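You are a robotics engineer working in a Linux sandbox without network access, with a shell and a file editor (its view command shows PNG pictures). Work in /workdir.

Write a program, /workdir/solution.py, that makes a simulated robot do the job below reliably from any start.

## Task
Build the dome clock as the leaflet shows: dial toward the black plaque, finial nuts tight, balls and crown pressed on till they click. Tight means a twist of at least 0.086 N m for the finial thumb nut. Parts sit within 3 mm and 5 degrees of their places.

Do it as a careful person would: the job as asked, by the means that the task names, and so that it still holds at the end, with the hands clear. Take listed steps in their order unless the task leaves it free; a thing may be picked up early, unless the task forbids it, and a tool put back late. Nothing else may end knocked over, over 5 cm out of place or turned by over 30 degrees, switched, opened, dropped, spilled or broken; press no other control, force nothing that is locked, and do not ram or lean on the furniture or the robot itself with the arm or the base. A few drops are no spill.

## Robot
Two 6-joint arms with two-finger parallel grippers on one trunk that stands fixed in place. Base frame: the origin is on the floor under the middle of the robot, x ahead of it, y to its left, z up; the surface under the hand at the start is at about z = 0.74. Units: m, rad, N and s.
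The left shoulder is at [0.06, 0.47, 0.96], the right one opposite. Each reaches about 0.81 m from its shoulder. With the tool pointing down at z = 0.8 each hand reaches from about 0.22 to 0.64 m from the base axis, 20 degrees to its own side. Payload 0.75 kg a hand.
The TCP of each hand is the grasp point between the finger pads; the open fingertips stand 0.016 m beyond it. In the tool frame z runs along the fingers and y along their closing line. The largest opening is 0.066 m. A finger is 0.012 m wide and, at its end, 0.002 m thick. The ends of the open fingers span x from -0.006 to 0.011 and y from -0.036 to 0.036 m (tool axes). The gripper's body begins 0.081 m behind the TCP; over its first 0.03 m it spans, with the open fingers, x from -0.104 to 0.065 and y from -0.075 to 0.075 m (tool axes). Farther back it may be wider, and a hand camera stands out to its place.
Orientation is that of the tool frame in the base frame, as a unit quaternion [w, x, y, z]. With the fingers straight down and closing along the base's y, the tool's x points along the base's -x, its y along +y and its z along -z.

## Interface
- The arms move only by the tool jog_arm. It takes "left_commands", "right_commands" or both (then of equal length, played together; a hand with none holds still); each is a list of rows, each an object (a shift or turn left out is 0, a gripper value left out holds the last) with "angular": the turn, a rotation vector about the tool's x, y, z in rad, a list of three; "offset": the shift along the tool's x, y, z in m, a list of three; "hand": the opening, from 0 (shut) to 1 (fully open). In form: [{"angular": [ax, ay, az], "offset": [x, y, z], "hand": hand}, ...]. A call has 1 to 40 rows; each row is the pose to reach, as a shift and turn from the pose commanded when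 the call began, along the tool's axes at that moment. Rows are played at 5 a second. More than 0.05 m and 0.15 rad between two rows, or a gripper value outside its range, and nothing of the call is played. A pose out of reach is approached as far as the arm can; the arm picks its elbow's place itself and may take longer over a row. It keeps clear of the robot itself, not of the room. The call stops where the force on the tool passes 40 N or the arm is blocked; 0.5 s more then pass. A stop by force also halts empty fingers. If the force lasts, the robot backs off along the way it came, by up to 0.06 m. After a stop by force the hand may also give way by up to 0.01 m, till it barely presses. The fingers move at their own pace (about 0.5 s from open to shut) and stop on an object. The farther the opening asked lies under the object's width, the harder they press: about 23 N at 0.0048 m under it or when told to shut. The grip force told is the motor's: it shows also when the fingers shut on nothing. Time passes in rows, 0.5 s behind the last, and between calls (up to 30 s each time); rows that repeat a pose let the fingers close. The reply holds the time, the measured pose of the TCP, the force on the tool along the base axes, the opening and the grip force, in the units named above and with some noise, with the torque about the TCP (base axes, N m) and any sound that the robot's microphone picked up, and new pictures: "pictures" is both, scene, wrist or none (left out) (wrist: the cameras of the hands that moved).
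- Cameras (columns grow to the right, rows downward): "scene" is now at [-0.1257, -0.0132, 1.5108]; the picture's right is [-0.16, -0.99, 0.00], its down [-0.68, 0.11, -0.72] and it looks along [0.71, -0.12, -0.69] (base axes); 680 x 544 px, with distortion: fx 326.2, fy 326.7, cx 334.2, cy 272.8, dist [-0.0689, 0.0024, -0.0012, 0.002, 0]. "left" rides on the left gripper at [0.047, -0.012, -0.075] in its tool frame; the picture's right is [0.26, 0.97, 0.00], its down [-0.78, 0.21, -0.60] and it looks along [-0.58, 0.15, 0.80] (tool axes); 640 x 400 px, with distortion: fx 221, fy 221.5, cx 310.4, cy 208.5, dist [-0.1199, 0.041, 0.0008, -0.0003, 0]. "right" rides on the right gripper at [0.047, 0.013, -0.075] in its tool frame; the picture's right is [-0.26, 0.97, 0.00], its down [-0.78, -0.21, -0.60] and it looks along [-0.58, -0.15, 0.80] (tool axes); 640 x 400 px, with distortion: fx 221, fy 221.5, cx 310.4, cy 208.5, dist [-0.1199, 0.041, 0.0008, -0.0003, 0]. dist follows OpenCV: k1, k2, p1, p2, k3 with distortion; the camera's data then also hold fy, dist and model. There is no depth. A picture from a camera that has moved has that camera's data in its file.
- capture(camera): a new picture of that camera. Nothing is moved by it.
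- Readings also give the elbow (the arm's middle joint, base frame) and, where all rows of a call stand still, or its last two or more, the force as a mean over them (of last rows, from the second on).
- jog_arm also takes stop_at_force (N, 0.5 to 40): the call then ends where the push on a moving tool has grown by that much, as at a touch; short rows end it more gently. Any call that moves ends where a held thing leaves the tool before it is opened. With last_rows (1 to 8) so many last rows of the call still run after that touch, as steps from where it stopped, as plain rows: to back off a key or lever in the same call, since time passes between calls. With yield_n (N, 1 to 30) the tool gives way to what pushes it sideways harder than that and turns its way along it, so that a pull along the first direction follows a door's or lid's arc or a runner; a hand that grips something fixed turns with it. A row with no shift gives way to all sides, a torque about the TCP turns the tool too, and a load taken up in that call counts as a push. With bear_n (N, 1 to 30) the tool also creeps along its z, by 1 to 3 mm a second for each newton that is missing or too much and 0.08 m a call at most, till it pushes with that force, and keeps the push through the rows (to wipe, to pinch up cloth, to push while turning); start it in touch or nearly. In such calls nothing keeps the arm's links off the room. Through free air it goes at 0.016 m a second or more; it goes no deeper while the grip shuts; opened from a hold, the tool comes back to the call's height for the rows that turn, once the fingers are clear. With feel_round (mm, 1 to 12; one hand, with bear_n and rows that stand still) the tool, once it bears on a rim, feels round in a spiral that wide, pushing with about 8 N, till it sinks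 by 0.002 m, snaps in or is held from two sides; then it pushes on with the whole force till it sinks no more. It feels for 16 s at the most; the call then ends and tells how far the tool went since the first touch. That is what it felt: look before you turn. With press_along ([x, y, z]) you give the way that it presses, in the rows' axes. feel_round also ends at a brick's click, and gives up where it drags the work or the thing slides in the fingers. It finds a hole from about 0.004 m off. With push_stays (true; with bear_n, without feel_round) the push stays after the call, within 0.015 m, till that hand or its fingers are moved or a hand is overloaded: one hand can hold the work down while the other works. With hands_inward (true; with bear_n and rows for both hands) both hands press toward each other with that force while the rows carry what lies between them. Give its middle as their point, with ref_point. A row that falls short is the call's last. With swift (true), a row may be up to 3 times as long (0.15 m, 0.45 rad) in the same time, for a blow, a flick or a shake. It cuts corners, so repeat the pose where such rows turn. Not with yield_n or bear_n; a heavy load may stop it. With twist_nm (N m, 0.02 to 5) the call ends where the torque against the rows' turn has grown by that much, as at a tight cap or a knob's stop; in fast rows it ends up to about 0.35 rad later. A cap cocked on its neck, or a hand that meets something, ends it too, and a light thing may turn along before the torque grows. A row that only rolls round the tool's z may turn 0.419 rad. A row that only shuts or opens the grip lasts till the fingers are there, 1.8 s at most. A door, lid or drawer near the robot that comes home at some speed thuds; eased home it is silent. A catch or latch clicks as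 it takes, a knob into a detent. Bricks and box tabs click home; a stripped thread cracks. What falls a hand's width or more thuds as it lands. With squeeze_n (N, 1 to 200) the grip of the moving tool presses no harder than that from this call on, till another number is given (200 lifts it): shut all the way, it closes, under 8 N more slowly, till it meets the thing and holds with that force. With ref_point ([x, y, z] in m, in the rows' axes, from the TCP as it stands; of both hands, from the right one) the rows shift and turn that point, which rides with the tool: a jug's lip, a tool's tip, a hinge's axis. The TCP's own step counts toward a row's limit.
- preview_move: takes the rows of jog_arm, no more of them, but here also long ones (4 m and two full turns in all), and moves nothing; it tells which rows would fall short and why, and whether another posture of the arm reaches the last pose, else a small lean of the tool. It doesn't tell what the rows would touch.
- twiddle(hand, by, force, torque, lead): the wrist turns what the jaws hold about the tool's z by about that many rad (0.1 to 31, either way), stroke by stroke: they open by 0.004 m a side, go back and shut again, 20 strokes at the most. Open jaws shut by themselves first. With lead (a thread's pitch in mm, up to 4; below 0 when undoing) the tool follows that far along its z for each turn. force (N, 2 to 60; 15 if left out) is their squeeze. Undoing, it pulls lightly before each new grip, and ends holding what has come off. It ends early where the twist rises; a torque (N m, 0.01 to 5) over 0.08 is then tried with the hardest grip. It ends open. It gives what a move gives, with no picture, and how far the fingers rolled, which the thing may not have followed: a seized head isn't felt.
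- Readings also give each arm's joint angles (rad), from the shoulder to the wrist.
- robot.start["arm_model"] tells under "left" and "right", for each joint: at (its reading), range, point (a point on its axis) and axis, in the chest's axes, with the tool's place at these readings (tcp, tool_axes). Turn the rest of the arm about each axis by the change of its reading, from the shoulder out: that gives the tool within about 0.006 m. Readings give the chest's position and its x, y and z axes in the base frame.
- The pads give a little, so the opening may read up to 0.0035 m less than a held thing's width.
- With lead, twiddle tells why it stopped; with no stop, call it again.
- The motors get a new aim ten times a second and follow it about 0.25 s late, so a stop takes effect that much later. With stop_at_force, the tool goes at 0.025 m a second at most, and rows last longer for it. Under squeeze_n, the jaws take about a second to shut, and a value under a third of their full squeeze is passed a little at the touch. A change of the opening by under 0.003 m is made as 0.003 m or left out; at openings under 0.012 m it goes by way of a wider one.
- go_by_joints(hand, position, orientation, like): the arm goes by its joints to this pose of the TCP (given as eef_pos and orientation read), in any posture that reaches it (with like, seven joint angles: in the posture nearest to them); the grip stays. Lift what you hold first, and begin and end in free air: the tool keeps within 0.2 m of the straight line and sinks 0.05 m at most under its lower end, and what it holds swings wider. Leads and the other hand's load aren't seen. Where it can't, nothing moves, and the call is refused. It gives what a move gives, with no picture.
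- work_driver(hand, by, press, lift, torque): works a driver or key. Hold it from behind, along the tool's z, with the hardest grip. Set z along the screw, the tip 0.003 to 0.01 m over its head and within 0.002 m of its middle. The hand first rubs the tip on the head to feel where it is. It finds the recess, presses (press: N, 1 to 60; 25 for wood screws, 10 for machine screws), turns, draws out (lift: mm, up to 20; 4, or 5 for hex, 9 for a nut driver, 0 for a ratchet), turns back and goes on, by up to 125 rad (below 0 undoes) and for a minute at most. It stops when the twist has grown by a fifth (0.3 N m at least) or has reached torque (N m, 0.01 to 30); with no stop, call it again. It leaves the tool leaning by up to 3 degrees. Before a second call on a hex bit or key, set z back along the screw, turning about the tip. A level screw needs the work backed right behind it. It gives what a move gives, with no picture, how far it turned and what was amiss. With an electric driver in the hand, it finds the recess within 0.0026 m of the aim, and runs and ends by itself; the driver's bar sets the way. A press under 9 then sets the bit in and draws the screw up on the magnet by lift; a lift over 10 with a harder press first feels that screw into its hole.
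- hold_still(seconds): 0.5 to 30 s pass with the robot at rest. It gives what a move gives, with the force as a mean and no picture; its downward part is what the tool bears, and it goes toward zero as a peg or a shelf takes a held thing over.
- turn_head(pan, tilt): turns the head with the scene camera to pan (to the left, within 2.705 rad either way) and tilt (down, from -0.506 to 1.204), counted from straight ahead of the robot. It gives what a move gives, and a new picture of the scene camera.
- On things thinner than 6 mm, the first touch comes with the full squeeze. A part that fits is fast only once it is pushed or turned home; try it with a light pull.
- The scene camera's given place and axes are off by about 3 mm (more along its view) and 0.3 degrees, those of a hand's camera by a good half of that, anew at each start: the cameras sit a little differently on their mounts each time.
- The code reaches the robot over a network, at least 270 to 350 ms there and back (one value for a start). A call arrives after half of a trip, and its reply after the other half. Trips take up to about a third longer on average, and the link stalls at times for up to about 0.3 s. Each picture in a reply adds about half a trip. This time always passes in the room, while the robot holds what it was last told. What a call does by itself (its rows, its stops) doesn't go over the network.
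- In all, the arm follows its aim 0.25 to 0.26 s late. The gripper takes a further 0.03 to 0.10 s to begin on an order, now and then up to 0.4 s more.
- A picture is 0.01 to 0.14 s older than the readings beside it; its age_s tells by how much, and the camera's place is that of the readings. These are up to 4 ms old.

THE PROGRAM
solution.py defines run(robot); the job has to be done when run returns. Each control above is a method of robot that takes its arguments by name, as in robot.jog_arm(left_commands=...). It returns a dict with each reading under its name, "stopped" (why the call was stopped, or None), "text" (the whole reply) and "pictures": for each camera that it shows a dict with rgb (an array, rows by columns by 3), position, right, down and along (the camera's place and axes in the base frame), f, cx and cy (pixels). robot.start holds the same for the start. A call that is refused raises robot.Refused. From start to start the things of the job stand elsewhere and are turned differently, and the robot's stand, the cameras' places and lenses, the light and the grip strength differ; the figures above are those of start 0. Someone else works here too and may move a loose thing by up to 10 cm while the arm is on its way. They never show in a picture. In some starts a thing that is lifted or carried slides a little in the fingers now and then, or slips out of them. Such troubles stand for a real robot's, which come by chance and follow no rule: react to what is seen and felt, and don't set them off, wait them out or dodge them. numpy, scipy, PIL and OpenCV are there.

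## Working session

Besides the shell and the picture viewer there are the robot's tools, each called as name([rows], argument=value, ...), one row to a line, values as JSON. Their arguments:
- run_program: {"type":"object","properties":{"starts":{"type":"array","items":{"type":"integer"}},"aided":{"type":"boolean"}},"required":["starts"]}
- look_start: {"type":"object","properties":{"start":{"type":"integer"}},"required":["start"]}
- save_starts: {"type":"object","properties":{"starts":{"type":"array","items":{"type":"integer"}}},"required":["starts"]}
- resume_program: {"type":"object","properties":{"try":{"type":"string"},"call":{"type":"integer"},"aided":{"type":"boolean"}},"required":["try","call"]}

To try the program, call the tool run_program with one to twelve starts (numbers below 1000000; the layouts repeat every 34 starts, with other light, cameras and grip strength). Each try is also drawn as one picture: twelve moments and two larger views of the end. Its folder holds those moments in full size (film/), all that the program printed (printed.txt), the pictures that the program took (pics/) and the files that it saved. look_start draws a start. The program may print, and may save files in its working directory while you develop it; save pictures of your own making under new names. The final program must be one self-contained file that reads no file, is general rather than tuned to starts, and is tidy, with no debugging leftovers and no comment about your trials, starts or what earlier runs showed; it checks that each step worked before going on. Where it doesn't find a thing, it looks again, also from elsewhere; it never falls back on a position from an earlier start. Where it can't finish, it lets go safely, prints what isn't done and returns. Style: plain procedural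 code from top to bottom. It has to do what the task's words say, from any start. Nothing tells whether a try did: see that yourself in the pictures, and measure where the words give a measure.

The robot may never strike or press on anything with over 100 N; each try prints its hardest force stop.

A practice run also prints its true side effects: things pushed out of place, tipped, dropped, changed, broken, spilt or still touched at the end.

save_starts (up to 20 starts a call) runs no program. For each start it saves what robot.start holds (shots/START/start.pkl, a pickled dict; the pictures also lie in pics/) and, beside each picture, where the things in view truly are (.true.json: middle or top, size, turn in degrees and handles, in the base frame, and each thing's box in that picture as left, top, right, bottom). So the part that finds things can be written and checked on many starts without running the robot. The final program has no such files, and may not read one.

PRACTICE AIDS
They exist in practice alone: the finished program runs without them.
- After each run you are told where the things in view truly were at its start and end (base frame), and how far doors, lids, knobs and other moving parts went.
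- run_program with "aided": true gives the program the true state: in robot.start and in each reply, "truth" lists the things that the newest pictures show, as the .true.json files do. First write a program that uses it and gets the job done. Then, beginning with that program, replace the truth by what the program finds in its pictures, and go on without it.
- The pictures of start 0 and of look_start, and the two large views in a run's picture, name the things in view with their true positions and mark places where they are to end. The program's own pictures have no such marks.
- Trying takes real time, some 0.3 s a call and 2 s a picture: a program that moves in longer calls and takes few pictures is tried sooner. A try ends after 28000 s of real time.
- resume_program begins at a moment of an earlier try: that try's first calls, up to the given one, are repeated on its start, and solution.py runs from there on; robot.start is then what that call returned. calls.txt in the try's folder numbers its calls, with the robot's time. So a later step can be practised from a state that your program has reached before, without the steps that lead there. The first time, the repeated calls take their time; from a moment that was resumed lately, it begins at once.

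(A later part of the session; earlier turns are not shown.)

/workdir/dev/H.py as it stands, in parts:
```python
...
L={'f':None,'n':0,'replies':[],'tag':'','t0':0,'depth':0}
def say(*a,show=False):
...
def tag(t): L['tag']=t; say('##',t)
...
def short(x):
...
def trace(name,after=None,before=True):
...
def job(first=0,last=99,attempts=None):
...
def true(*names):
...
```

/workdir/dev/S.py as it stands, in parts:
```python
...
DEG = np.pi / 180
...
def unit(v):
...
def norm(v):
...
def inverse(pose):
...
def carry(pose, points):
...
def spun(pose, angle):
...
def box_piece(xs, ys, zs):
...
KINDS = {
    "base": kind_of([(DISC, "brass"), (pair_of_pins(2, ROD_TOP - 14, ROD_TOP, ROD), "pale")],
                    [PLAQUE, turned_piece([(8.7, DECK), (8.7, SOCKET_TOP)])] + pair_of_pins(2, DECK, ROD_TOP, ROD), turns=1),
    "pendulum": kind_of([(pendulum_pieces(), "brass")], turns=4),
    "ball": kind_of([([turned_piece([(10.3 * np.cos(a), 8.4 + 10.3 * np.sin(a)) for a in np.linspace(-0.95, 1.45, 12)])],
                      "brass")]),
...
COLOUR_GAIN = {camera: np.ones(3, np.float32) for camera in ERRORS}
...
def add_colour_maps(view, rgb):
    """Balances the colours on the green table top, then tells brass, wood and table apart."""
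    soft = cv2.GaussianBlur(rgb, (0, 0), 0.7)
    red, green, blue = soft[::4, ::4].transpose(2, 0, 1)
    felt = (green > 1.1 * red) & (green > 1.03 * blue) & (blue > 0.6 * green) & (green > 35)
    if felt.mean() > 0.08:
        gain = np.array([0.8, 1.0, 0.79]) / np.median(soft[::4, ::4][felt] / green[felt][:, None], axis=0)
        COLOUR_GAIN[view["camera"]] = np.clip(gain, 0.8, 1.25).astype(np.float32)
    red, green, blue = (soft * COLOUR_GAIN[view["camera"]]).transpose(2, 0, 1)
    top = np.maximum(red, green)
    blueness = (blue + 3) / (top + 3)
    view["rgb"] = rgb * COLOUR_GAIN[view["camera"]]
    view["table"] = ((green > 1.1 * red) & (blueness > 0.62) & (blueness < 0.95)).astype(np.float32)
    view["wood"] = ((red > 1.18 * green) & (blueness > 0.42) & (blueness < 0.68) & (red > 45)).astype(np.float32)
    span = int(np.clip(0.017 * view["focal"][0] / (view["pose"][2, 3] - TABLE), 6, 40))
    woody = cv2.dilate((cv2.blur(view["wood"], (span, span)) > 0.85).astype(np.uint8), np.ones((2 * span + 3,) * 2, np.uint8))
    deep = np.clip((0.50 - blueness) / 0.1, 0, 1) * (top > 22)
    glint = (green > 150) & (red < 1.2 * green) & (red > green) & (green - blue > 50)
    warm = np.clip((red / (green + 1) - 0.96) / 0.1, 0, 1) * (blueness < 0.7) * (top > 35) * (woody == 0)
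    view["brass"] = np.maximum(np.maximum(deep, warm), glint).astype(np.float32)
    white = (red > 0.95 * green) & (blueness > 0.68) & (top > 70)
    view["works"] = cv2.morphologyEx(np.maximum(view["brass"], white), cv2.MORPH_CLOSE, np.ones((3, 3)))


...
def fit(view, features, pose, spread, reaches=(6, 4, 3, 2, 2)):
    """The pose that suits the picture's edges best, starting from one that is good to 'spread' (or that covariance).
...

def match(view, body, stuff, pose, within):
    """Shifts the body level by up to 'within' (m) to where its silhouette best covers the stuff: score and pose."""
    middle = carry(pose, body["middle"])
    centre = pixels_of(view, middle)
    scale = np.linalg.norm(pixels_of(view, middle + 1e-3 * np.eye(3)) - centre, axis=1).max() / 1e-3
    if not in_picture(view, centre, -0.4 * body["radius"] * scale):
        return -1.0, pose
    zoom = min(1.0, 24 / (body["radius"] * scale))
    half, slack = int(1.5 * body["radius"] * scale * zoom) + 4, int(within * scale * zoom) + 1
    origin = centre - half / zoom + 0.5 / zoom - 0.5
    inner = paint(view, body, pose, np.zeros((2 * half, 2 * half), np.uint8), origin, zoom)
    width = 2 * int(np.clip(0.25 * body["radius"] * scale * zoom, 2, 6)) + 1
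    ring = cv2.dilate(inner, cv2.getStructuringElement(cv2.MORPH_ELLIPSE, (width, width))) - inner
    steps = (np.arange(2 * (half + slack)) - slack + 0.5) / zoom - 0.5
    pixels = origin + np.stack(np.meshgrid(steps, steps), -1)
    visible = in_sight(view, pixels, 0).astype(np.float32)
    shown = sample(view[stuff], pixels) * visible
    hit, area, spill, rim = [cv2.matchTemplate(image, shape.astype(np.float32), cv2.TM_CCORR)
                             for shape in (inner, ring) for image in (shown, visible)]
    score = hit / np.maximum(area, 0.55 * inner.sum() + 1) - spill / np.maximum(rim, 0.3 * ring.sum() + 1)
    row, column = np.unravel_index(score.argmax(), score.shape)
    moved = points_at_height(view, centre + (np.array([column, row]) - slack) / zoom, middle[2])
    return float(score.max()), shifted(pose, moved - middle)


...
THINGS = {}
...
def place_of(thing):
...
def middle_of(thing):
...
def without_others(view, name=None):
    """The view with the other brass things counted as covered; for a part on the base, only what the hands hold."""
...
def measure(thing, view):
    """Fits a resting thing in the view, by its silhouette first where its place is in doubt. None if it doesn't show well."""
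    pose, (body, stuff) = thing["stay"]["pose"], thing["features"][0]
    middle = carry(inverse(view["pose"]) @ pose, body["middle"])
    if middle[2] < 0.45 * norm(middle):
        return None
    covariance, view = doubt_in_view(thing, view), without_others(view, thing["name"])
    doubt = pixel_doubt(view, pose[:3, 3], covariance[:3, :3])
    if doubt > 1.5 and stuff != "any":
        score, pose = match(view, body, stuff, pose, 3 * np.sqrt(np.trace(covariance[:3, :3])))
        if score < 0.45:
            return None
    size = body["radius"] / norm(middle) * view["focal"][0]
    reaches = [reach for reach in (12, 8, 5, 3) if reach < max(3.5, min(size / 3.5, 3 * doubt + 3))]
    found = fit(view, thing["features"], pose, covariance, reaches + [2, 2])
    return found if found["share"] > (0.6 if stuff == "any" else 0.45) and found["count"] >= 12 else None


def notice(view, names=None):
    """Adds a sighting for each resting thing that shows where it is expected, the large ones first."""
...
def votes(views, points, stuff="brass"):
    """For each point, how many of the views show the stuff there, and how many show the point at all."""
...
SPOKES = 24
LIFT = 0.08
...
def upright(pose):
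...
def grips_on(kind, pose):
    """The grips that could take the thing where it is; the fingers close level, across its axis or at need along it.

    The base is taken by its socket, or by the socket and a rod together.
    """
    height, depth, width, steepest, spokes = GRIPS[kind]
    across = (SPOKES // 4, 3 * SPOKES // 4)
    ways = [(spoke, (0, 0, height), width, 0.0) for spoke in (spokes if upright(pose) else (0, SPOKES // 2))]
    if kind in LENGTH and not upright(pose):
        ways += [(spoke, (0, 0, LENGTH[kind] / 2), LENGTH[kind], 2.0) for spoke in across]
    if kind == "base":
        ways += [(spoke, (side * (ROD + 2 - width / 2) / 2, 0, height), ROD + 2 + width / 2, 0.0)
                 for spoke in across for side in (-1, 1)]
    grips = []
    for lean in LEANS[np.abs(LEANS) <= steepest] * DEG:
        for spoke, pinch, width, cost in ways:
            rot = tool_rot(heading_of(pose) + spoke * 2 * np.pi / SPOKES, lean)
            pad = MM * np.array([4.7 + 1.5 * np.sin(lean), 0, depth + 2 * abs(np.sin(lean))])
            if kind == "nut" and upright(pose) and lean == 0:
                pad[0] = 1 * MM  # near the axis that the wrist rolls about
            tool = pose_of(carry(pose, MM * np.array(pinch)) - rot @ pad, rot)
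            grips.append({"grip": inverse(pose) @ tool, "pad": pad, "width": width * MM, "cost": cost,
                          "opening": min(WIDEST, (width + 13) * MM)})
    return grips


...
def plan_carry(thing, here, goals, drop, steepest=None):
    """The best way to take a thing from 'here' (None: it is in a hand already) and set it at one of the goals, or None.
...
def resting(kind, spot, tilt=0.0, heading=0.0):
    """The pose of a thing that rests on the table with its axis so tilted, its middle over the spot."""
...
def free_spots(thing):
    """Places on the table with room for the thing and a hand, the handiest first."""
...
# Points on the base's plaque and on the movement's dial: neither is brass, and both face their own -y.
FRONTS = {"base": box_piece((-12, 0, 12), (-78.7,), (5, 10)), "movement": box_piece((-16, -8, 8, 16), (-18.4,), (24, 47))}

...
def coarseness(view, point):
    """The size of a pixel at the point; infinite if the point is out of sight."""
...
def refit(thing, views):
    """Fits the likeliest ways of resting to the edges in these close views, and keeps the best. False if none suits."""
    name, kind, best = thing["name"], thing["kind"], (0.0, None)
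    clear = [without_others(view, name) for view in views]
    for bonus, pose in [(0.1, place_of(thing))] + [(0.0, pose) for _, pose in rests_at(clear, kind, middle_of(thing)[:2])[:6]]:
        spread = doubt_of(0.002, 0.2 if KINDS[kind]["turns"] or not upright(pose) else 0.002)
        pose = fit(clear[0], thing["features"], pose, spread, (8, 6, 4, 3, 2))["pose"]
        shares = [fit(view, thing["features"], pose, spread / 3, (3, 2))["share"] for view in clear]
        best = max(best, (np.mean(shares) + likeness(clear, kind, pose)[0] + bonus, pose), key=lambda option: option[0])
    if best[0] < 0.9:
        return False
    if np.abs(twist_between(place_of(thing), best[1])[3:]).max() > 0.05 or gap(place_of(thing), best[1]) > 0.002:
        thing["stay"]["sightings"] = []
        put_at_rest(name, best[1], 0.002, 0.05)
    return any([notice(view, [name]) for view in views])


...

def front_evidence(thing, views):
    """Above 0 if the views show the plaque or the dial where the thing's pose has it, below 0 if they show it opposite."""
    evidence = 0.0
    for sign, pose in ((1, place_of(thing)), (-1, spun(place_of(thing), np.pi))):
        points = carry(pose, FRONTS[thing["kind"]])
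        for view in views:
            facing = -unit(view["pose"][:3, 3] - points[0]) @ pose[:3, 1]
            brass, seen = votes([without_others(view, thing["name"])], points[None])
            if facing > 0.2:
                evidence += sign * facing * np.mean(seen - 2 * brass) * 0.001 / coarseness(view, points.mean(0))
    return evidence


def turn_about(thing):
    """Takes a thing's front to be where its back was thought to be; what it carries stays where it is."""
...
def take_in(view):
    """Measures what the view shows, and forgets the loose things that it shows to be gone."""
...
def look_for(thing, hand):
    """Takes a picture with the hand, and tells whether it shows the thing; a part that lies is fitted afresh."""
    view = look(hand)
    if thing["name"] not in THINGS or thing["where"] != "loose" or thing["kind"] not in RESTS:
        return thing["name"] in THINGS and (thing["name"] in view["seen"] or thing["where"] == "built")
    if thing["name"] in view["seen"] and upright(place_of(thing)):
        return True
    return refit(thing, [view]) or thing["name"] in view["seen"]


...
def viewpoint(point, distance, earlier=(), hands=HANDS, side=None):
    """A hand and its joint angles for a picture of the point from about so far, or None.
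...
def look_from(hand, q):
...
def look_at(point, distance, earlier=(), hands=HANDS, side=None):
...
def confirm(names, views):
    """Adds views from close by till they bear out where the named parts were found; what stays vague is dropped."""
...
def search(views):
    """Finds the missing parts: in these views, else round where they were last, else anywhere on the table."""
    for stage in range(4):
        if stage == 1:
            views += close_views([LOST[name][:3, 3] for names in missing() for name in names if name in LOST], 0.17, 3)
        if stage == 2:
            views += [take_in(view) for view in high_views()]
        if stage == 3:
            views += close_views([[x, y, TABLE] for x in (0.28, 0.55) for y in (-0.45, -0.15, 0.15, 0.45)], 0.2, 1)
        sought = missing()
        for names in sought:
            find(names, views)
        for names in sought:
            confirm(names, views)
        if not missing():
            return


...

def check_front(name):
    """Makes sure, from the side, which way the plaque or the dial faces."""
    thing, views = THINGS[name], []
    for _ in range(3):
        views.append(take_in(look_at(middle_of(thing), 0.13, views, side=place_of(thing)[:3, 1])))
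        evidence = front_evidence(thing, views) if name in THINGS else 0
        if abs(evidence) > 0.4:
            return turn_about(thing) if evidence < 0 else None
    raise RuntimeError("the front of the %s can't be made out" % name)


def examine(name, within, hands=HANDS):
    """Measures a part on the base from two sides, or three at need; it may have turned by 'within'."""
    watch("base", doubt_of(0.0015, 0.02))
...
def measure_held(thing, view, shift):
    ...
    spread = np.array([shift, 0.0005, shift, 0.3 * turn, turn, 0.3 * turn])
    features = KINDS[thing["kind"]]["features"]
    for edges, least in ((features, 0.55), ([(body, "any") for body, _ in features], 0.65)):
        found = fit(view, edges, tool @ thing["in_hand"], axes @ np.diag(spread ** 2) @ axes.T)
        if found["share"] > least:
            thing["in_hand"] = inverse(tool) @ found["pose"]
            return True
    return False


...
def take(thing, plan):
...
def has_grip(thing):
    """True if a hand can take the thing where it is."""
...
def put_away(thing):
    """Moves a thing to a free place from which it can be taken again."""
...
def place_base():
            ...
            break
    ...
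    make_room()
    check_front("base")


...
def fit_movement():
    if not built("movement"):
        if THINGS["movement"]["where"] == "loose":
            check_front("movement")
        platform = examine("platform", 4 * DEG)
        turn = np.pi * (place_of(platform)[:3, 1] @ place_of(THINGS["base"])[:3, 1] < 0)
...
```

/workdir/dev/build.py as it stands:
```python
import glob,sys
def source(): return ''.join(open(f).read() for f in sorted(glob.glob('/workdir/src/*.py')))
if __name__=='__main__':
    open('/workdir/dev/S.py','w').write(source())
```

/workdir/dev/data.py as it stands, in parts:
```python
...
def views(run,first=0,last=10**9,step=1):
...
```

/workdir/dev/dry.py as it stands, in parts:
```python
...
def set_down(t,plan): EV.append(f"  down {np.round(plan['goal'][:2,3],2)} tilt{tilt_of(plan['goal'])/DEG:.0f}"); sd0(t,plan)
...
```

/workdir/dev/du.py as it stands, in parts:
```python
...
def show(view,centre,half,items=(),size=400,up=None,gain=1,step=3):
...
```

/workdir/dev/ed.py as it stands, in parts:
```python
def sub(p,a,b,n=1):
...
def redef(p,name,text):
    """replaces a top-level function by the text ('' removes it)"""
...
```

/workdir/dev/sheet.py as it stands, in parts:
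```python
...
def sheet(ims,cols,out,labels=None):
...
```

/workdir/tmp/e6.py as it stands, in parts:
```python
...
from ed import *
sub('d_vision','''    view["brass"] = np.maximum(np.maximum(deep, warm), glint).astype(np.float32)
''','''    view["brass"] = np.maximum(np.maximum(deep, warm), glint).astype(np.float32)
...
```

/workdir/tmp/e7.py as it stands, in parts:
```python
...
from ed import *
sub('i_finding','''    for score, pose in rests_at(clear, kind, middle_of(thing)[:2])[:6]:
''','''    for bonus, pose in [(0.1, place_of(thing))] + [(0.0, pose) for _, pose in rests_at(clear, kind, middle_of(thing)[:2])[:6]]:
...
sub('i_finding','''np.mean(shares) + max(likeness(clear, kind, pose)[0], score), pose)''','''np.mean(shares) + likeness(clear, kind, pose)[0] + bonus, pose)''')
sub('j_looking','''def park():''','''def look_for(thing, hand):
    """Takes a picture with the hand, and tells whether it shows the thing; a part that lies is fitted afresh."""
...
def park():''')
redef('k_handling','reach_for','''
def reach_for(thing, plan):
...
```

```bash
cd /workdir; cat > tmp/t_ball.py <<'E'
import sys; sys.path.insert(0,'/workdir/dev')
from data import *
ims=[];lab=[]; c=None
for v in views('035_start208',10):
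    if v['camera']=='scene': continue
    for t in v['truth'] or []:
        if t['name']=='pendulum ball' and t['tilt']>20:
            c=np.array(t['centre']); 
            B=[carry(p,[0,0,.0084]) for k,w,p in v['things'].values() if k=='ball']
            if not B: continue
            b=min(B,key=lambda b:norm(b-c))
            if norm(b-c)<.012 and coarseness(v,b)<.0009:
                ims.append(show(v,b,.016,[],256,gain=1.3)); lab.append('%d t%.0f y%.0f'%(v['n'],t['tilt'],t['yaw'])); print(v['n'],t['centre'],t['tilt'],t['yaw'],t['foot_top_z'],np.round(b*1e3,1),unit(b-v['pose'][:3,3]))
sheet(ims[:15],5,'/workdir/tmp/v.png',lab[:15])
E
python tmp/t_ball.py && echo ok
```

```text
117 [0.567, 0.042, 0.75] 124 -104.0 [0.734, 0.765] [572.2  40.3 749.3] [ 0.44  0.53 -0.72]
264 [0.567, 0.042, 0.75] 124 -104.0 [0.734, 0.765] [572.3  40.4 749.2] [ 0.3  -0.41 -0.86]
267 [0.567, 0.042, 0.75] 124 -104.0 [0.734, 0.765] [572.3  40.4 749.2] [ 0.41 -0.51 -0.75]
275 [0.565, 0.042, 0.829] 127 -108.0 [0.813, 0.844] [570.2  39.9 827.7] [ 0.52 -0.65 -0.55]
277 [0.309, -0.015, 0.867] 128 161.0 [0.851, 0.883] [312.8 -15.6 865.7] [-0.65 -0.52 -0.55]
279 [0.314, -0.017, 0.848] 127 162.0 [0.832, 0.863] [317.9 -17.1 847.5] [-0.66 -0.53 -0.54]
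281 [0.311, -0.014, 0.82] 127 162.0 [0.804, 0.836] [315.8 -14.2 820. ] [-0.65 -0.53 -0.54]
290 [0.312, -0.017, 0.829] 127 162.0 [0.813, 0.845] [317.  -17.6 828.8] [-0.65 -0.54 -0.54]
300 [0.312, -0.015, 0.828] 127 162.0 [0.812, 0.843] [316.6 -15.8 827.4] [-0.65 -0.53 -0.54]
309 [0.312, -0.014, 0.829] 127 167.0 [0.813, 0.845] [317.6 -14.9 829.3] [-0.6  -0.59 -0.55]
319 [0.313, -0.014, 0.829] 127 168.0 [0.813, 0.844] [318.9 -14.  828.6] [-0.58 -0.6  -0.55]
329 [0.309, -0.013, 0.829] 127 170.0 [0.813, 0.845] [315.1 -13.3 829.3] [-0.57 -0.62 -0.54]
339 [0.31, -0.015, 0.831] 128 169.0 [0.815, 0.846] [315.6 -15.4 831. ] [-0.58 -0.61 -0.54]
349 [0.313, -0.015, 0.829] 127 170.0 [0.813, 0.845] [318.6 -15.1 829.6] [-0.57 -0.62 -0.54]
358 [0.312, -0.011, 0.825] 128 175.0 [0.809, 0.84] [316.1 -10.6 824.8] [-0.52 -0.66 -0.54]
368 [0.309, -0.01, 0.827] 128 174.0 [0.811, 0.842] [313.6  -9.8 827.5] [-0.54 -0.65 -0.53]
ok
```

View /workdir/tmp/v.png

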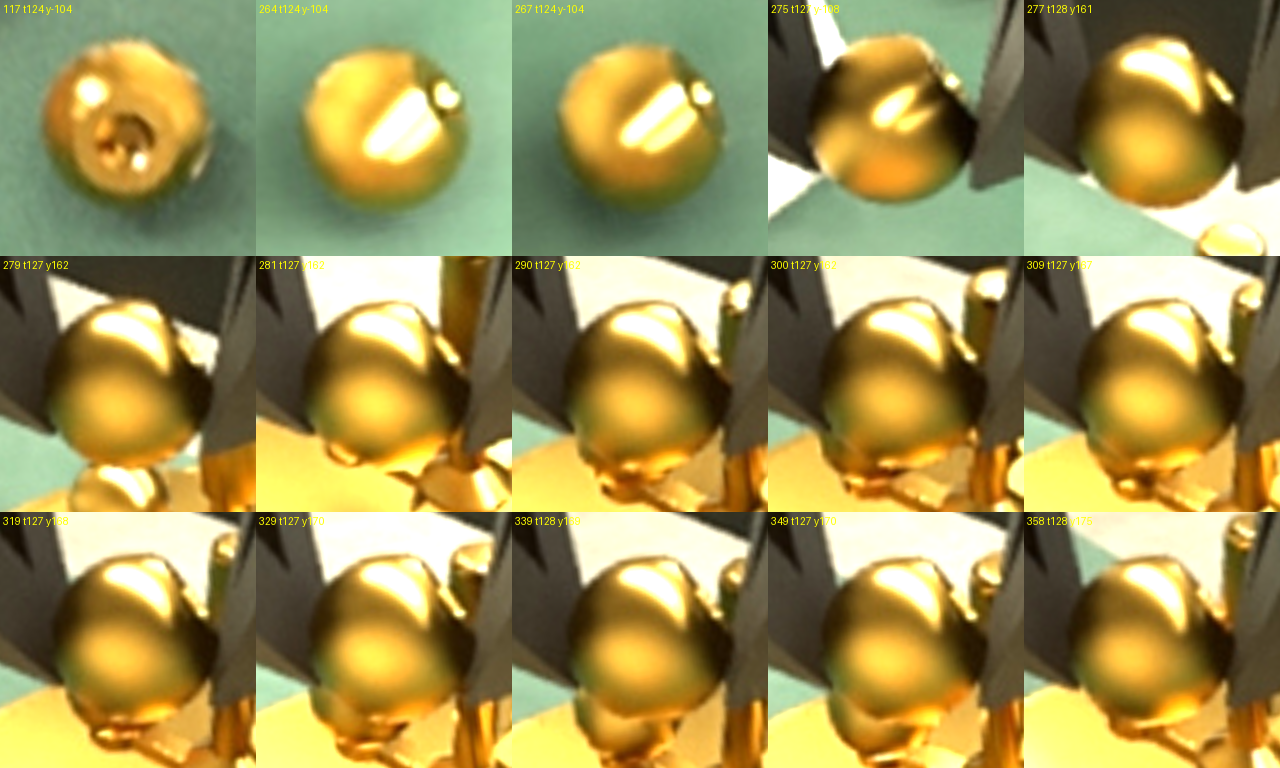

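```bash
cd /workdir; cat dev/ed.py; cat > tmp/e1.py <<'E'
import sys; sys.path.insert(0,'/workdir/dev')
from ed import *
sub('d_vision','''    view["rgb"] = rgb * COLOUR_GAIN[view["camera"]]
''','''    view["rgb"], view["blueness"] = rgb * COLOUR_GAIN[view["camera"]], blueness
''')
sub('d_vision','''def match(view, body''','''def good_fit(view, features, pose, spread, least, reaches=(6, 4, 3, 2, 2)):
    """The fit, if more than the 'least' share of the outline bears it out, else None.

    Brass mirrors what is round it, so at need edges of any colour will do, but more of them are asked for.
    """
    for edges, share in ((features, least), ([(body, "any") for body, _ in features], 0.7)):
        found = fit(view, edges, pose, spread, reaches)
        if found["share"] > share and found["count"] >= 12:
            return found
    return None


def match(view, body''')
sub('e_world','''        score, pose = match(view, body, stuff, pose, 3 * np.sqrt(np.trace(covariance[:3, :3])))
        if score < 0.45:
            return None
''','''        score, moved = match(view, body, stuff, pose, 3 * np.sqrt(np.trace(covariance[:3, :3])))
        if score > 0.45:
            pose = moved
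        elif np.trace(covariance[:3, :3]) > 0.003 ** 2:
            return None
''')
sub('e_world','''    found = fit(view, thing["features"], pose, covariance, reaches + [2, 2])
    return found if found["share"] > (0.6 if stuff == "any" else 0.45) and found["count"] >= 12 else None
''','''    return good_fit(view, thing["features"], pose, covariance, 0.6 if stuff == "any" else 0.45, reaches + [2, 2])
''')
sub('k_handling','''    features = KINDS[thing["kind"]]["features"]
    for edges, least in ((features, 0.55), ([(body, "any") for body, _ in features], 0.65)):
        found = fit(view, edges, tool @ thing["in_hand"], axes @ np.diag(spread ** 2) @ axes.T)
        if found["share"] > least:
            thing["in_hand"] = inverse(tool) @ found["pose"]
            return True
    return False
''','''    found = good_fit(view, KINDS[thing["kind"]]["features"], tool @ thing["in_hand"], axes @ np.diag(spread ** 2) @ axes.T, 0.55)
    if found:
        thing["in_hand"] = inverse(tool) @ found["pose"]
    return bool(found)
''')
sub('i_finding','box_piece((-12, 0, 12), (-78.7,), (5, 10))','box_piece((-9, -3, 3, 9), (-76.3,), (11.5, 13))')
redef('i_finding','front_evidence','''def front_evidence(thing, views):
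    """Above 0 if the views show the plaque or the dial where the thing's pose has it, below 0 if they show it opposite."""
    evidence = 0.0
    for sign, pose in ((1, place_of(thing)), (-1, spun(place_of(thing), np.pi))):
        points = carry(pose, FRONTS[thing["kind"]])
        for view in views:
            facing = -unit(view["pose"][:3, 3] - points[0]) @ pose[:3, 1]
            blueness, seen = votes([without_others(view, thing["name"])], points[None], "blueness")
            if facing > 0.3 and seen.all():
                sharp = min(1.5, 0.001 / coarseness(view, points[0]))
                evidence += sign * facing * sharp * np.clip((np.median(blueness) - 0.53) / 0.15, -1.5, 1.5)
    return evidence
''')
redef('j_looking','check_front','''def check_front(name):
    """Makes sure, from the side, which way the plaque or the dial faces."""
    thing, views = THINGS[name], []
    for count in range(4):
        views.append(take_in(look_at(middle_of(thing), 0.13, views, side=place_of(thing)[:3, 1])))
        evidence = front_evidence(thing, views) if name in THINGS else 0
        if abs(evidence) > (0.8 if count < 3 else 0.3):
            if evidence < 0:
                turn_about(thing)
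            thing["stay"]["front"] = True
            return
    raise RuntimeError("the front of the %s can't be made out" % name)
''')
sub('i_finding','''        pose = fit(clear[0], thing["features"], pose, spread, (8, 6, 4, 3, 2))["pose"]
        shares = [fit(view, thing["features"], pose, spread / 3, (3, 2))["share"] for view in clear]
''','''        pose = fit(clear[0], thing["features"], pose, spread, (8, 6, 4, 3, 2))["pose"]
        shares = [(good_fit(view, thing["features"], pose, spread / 3, 0.45, (3, 2)) or {"share": 0.2})["share"] for view in clear]
''')
sub('j_looking','''        for names in sought:
            confirm(names, views)
''','''        for names in sought:
            confirm(names, views)
        if ["movement"] in sought and "movement" in THINGS:
            check_front("movement")
''')
sub('j_looking','''            thing["stay"]["front"] = True
''','')
E
python tmp/e1.py && python dev/build.py; python -c "
import sys; sys.path.insert(0,'dev'); import du"
```

```text
def sub(p,a,b,n=1):
    p='/workdir/src/'+p+'.py'; s=open(p).read(); assert s.count(a)>=1,(p,a); open(p,'w').write(s.replace(a,b) if n==0 else s.replace(a,b,n))
def redef(p,name,text):
    """replaces a top-level function by the text ('' removes it)"""
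    import re
    p='/workdir/src/'+p+'.py'; s=open(p).read(); a=s.index('def '+name+'(')
    m=re.search(r'\n\n\n(?=\S)|\Z',s[a:]); b=a+m.start()
    text=text.strip('\n')
    s=s[:a]+text+s[b:]+('\n' if b==len(s) else '') if text else s[:a]+s[b+3:]
    open(p,'w').write(s)
```

```bash
cd /workdir; cat > tmp/e2.py <<'E'
import sys; sys.path.insert(0,'/workdir/dev')
from ed import *
redef('j_looking','check_front','''def check_front(name):
    """Makes sure, from the side, which way the plaque or the dial faces. False if that can't be made out."""
    thing, views = THINGS[name], []
    for count in range(4):
        views.append(take_in(look_at(middle_of(thing), 0.13, views, side=place_of(thing)[:3, 1])))
        if name not in THINGS:
            raise RuntimeError("the %s is not where it was" % name)
        evidence = front_evidence(thing, views)
        if abs(evidence) > (0.8 if count < 3 else 0.3):
            if evidence < 0:
                turn_about(thing)
            return True
    return False
''')
sub('l_steps','''    check_front("base")
''','''    if not check_front("base"):
        raise RuntimeError("the plaque can't be made out")
''')
sub('l_steps','''        if THINGS["movement"]["where"] == "loose":
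            check_front("movement")
''','''        if THINGS["movement"]["where"] == "loose" and not check_front("movement"):
            put_away(THINGS["movement"])
            raise RuntimeError("the dial can't be made out")
''')
sub('h_grips','''for spoke in (spokes if upright(pose) else (0, SPOKES // 2))]''','''for spoke in (spokes if upright(pose) or kind == "ball" else (0, SPOKES // 2))]''')
sub('j_looking','''    if thing["name"] in view["seen"] and upright(place_of(thing)):''','''    if thing["name"] in view["seen"] and (upright(place_of(thing)) or thing["kind"] == "ball"):''')
E
python tmp/e2.py; cat > solution.py <<'E'
import sys; sys.path.insert(0,'/workdir/dev')
from H import *
def ball_views(b,n,label):
    vs=[]
    for k in range(n):
        pl=viewpoint(middle_of(b),0.035,vs)
        if not pl: break
        tag('ball|%s|%s'%(b['name'],label)); vs.append(look_from(*pl)); tag(''); notice(vs[-1])
    true('ball')
def balls():
    job(0,0)
    B=[t for t in THINGS.values() if t['kind']=='ball']
    for b in B: ball_views(b,6,'start')
    T=[t['centre'] for r in L['replies'] for t in r.get('truth') or [] if t['name']=='pendulum ball' and t['tilt']>20]
    B=sorted([b for b in B if not T or norm(middle_of(b)-T[0])>.02],key=lambda b:-has_grip(b))
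    b=B[0]
    for tilt in (45,70,100,130,165,110,55,15,0):
        best=None
        for spot in free_spots(b)[:5]:
            p=plan_carry(b,place_of(b),[resting('ball',spot,tilt*DEG,k*np.pi/6) for k in range(12)],LIFT)
            if p and (not best or p['cost']<best['cost']): best=p
            if best and best['cost']<3: break
        if not best: say('no plan',tilt,show=True); continue
        say('tilt',tilt,short(best))
        S.take(b,best); S.set_down(b,best)
        ball_views(b,6,'%d'%tilt)
@guarded
def run(robot):
    if int(os.getcwd().split('start')[-1])%34 in (4,25): balls()
    else: job(attempts=5)
E
python -c "
import sys; sys.path.insert(0,'dev'); import du"; timeout 500 python dev/dry.py 6 7 2>&1 | tail -5
```

```text
6 ok sim 1293 cpu [5, 0, 4, 0, 1, 0, 2, 0, 0, 0, 0] downs 3 drags 1 maxc 3.5 [0.34 0.  ] 88
7 ok sim 1281 cpu [4, 0, 4, 0, 1, 0, 1, 0, 2, 0, 0] downs 3 drags 1 maxc 3.7 [0.32 0.02] -130
```

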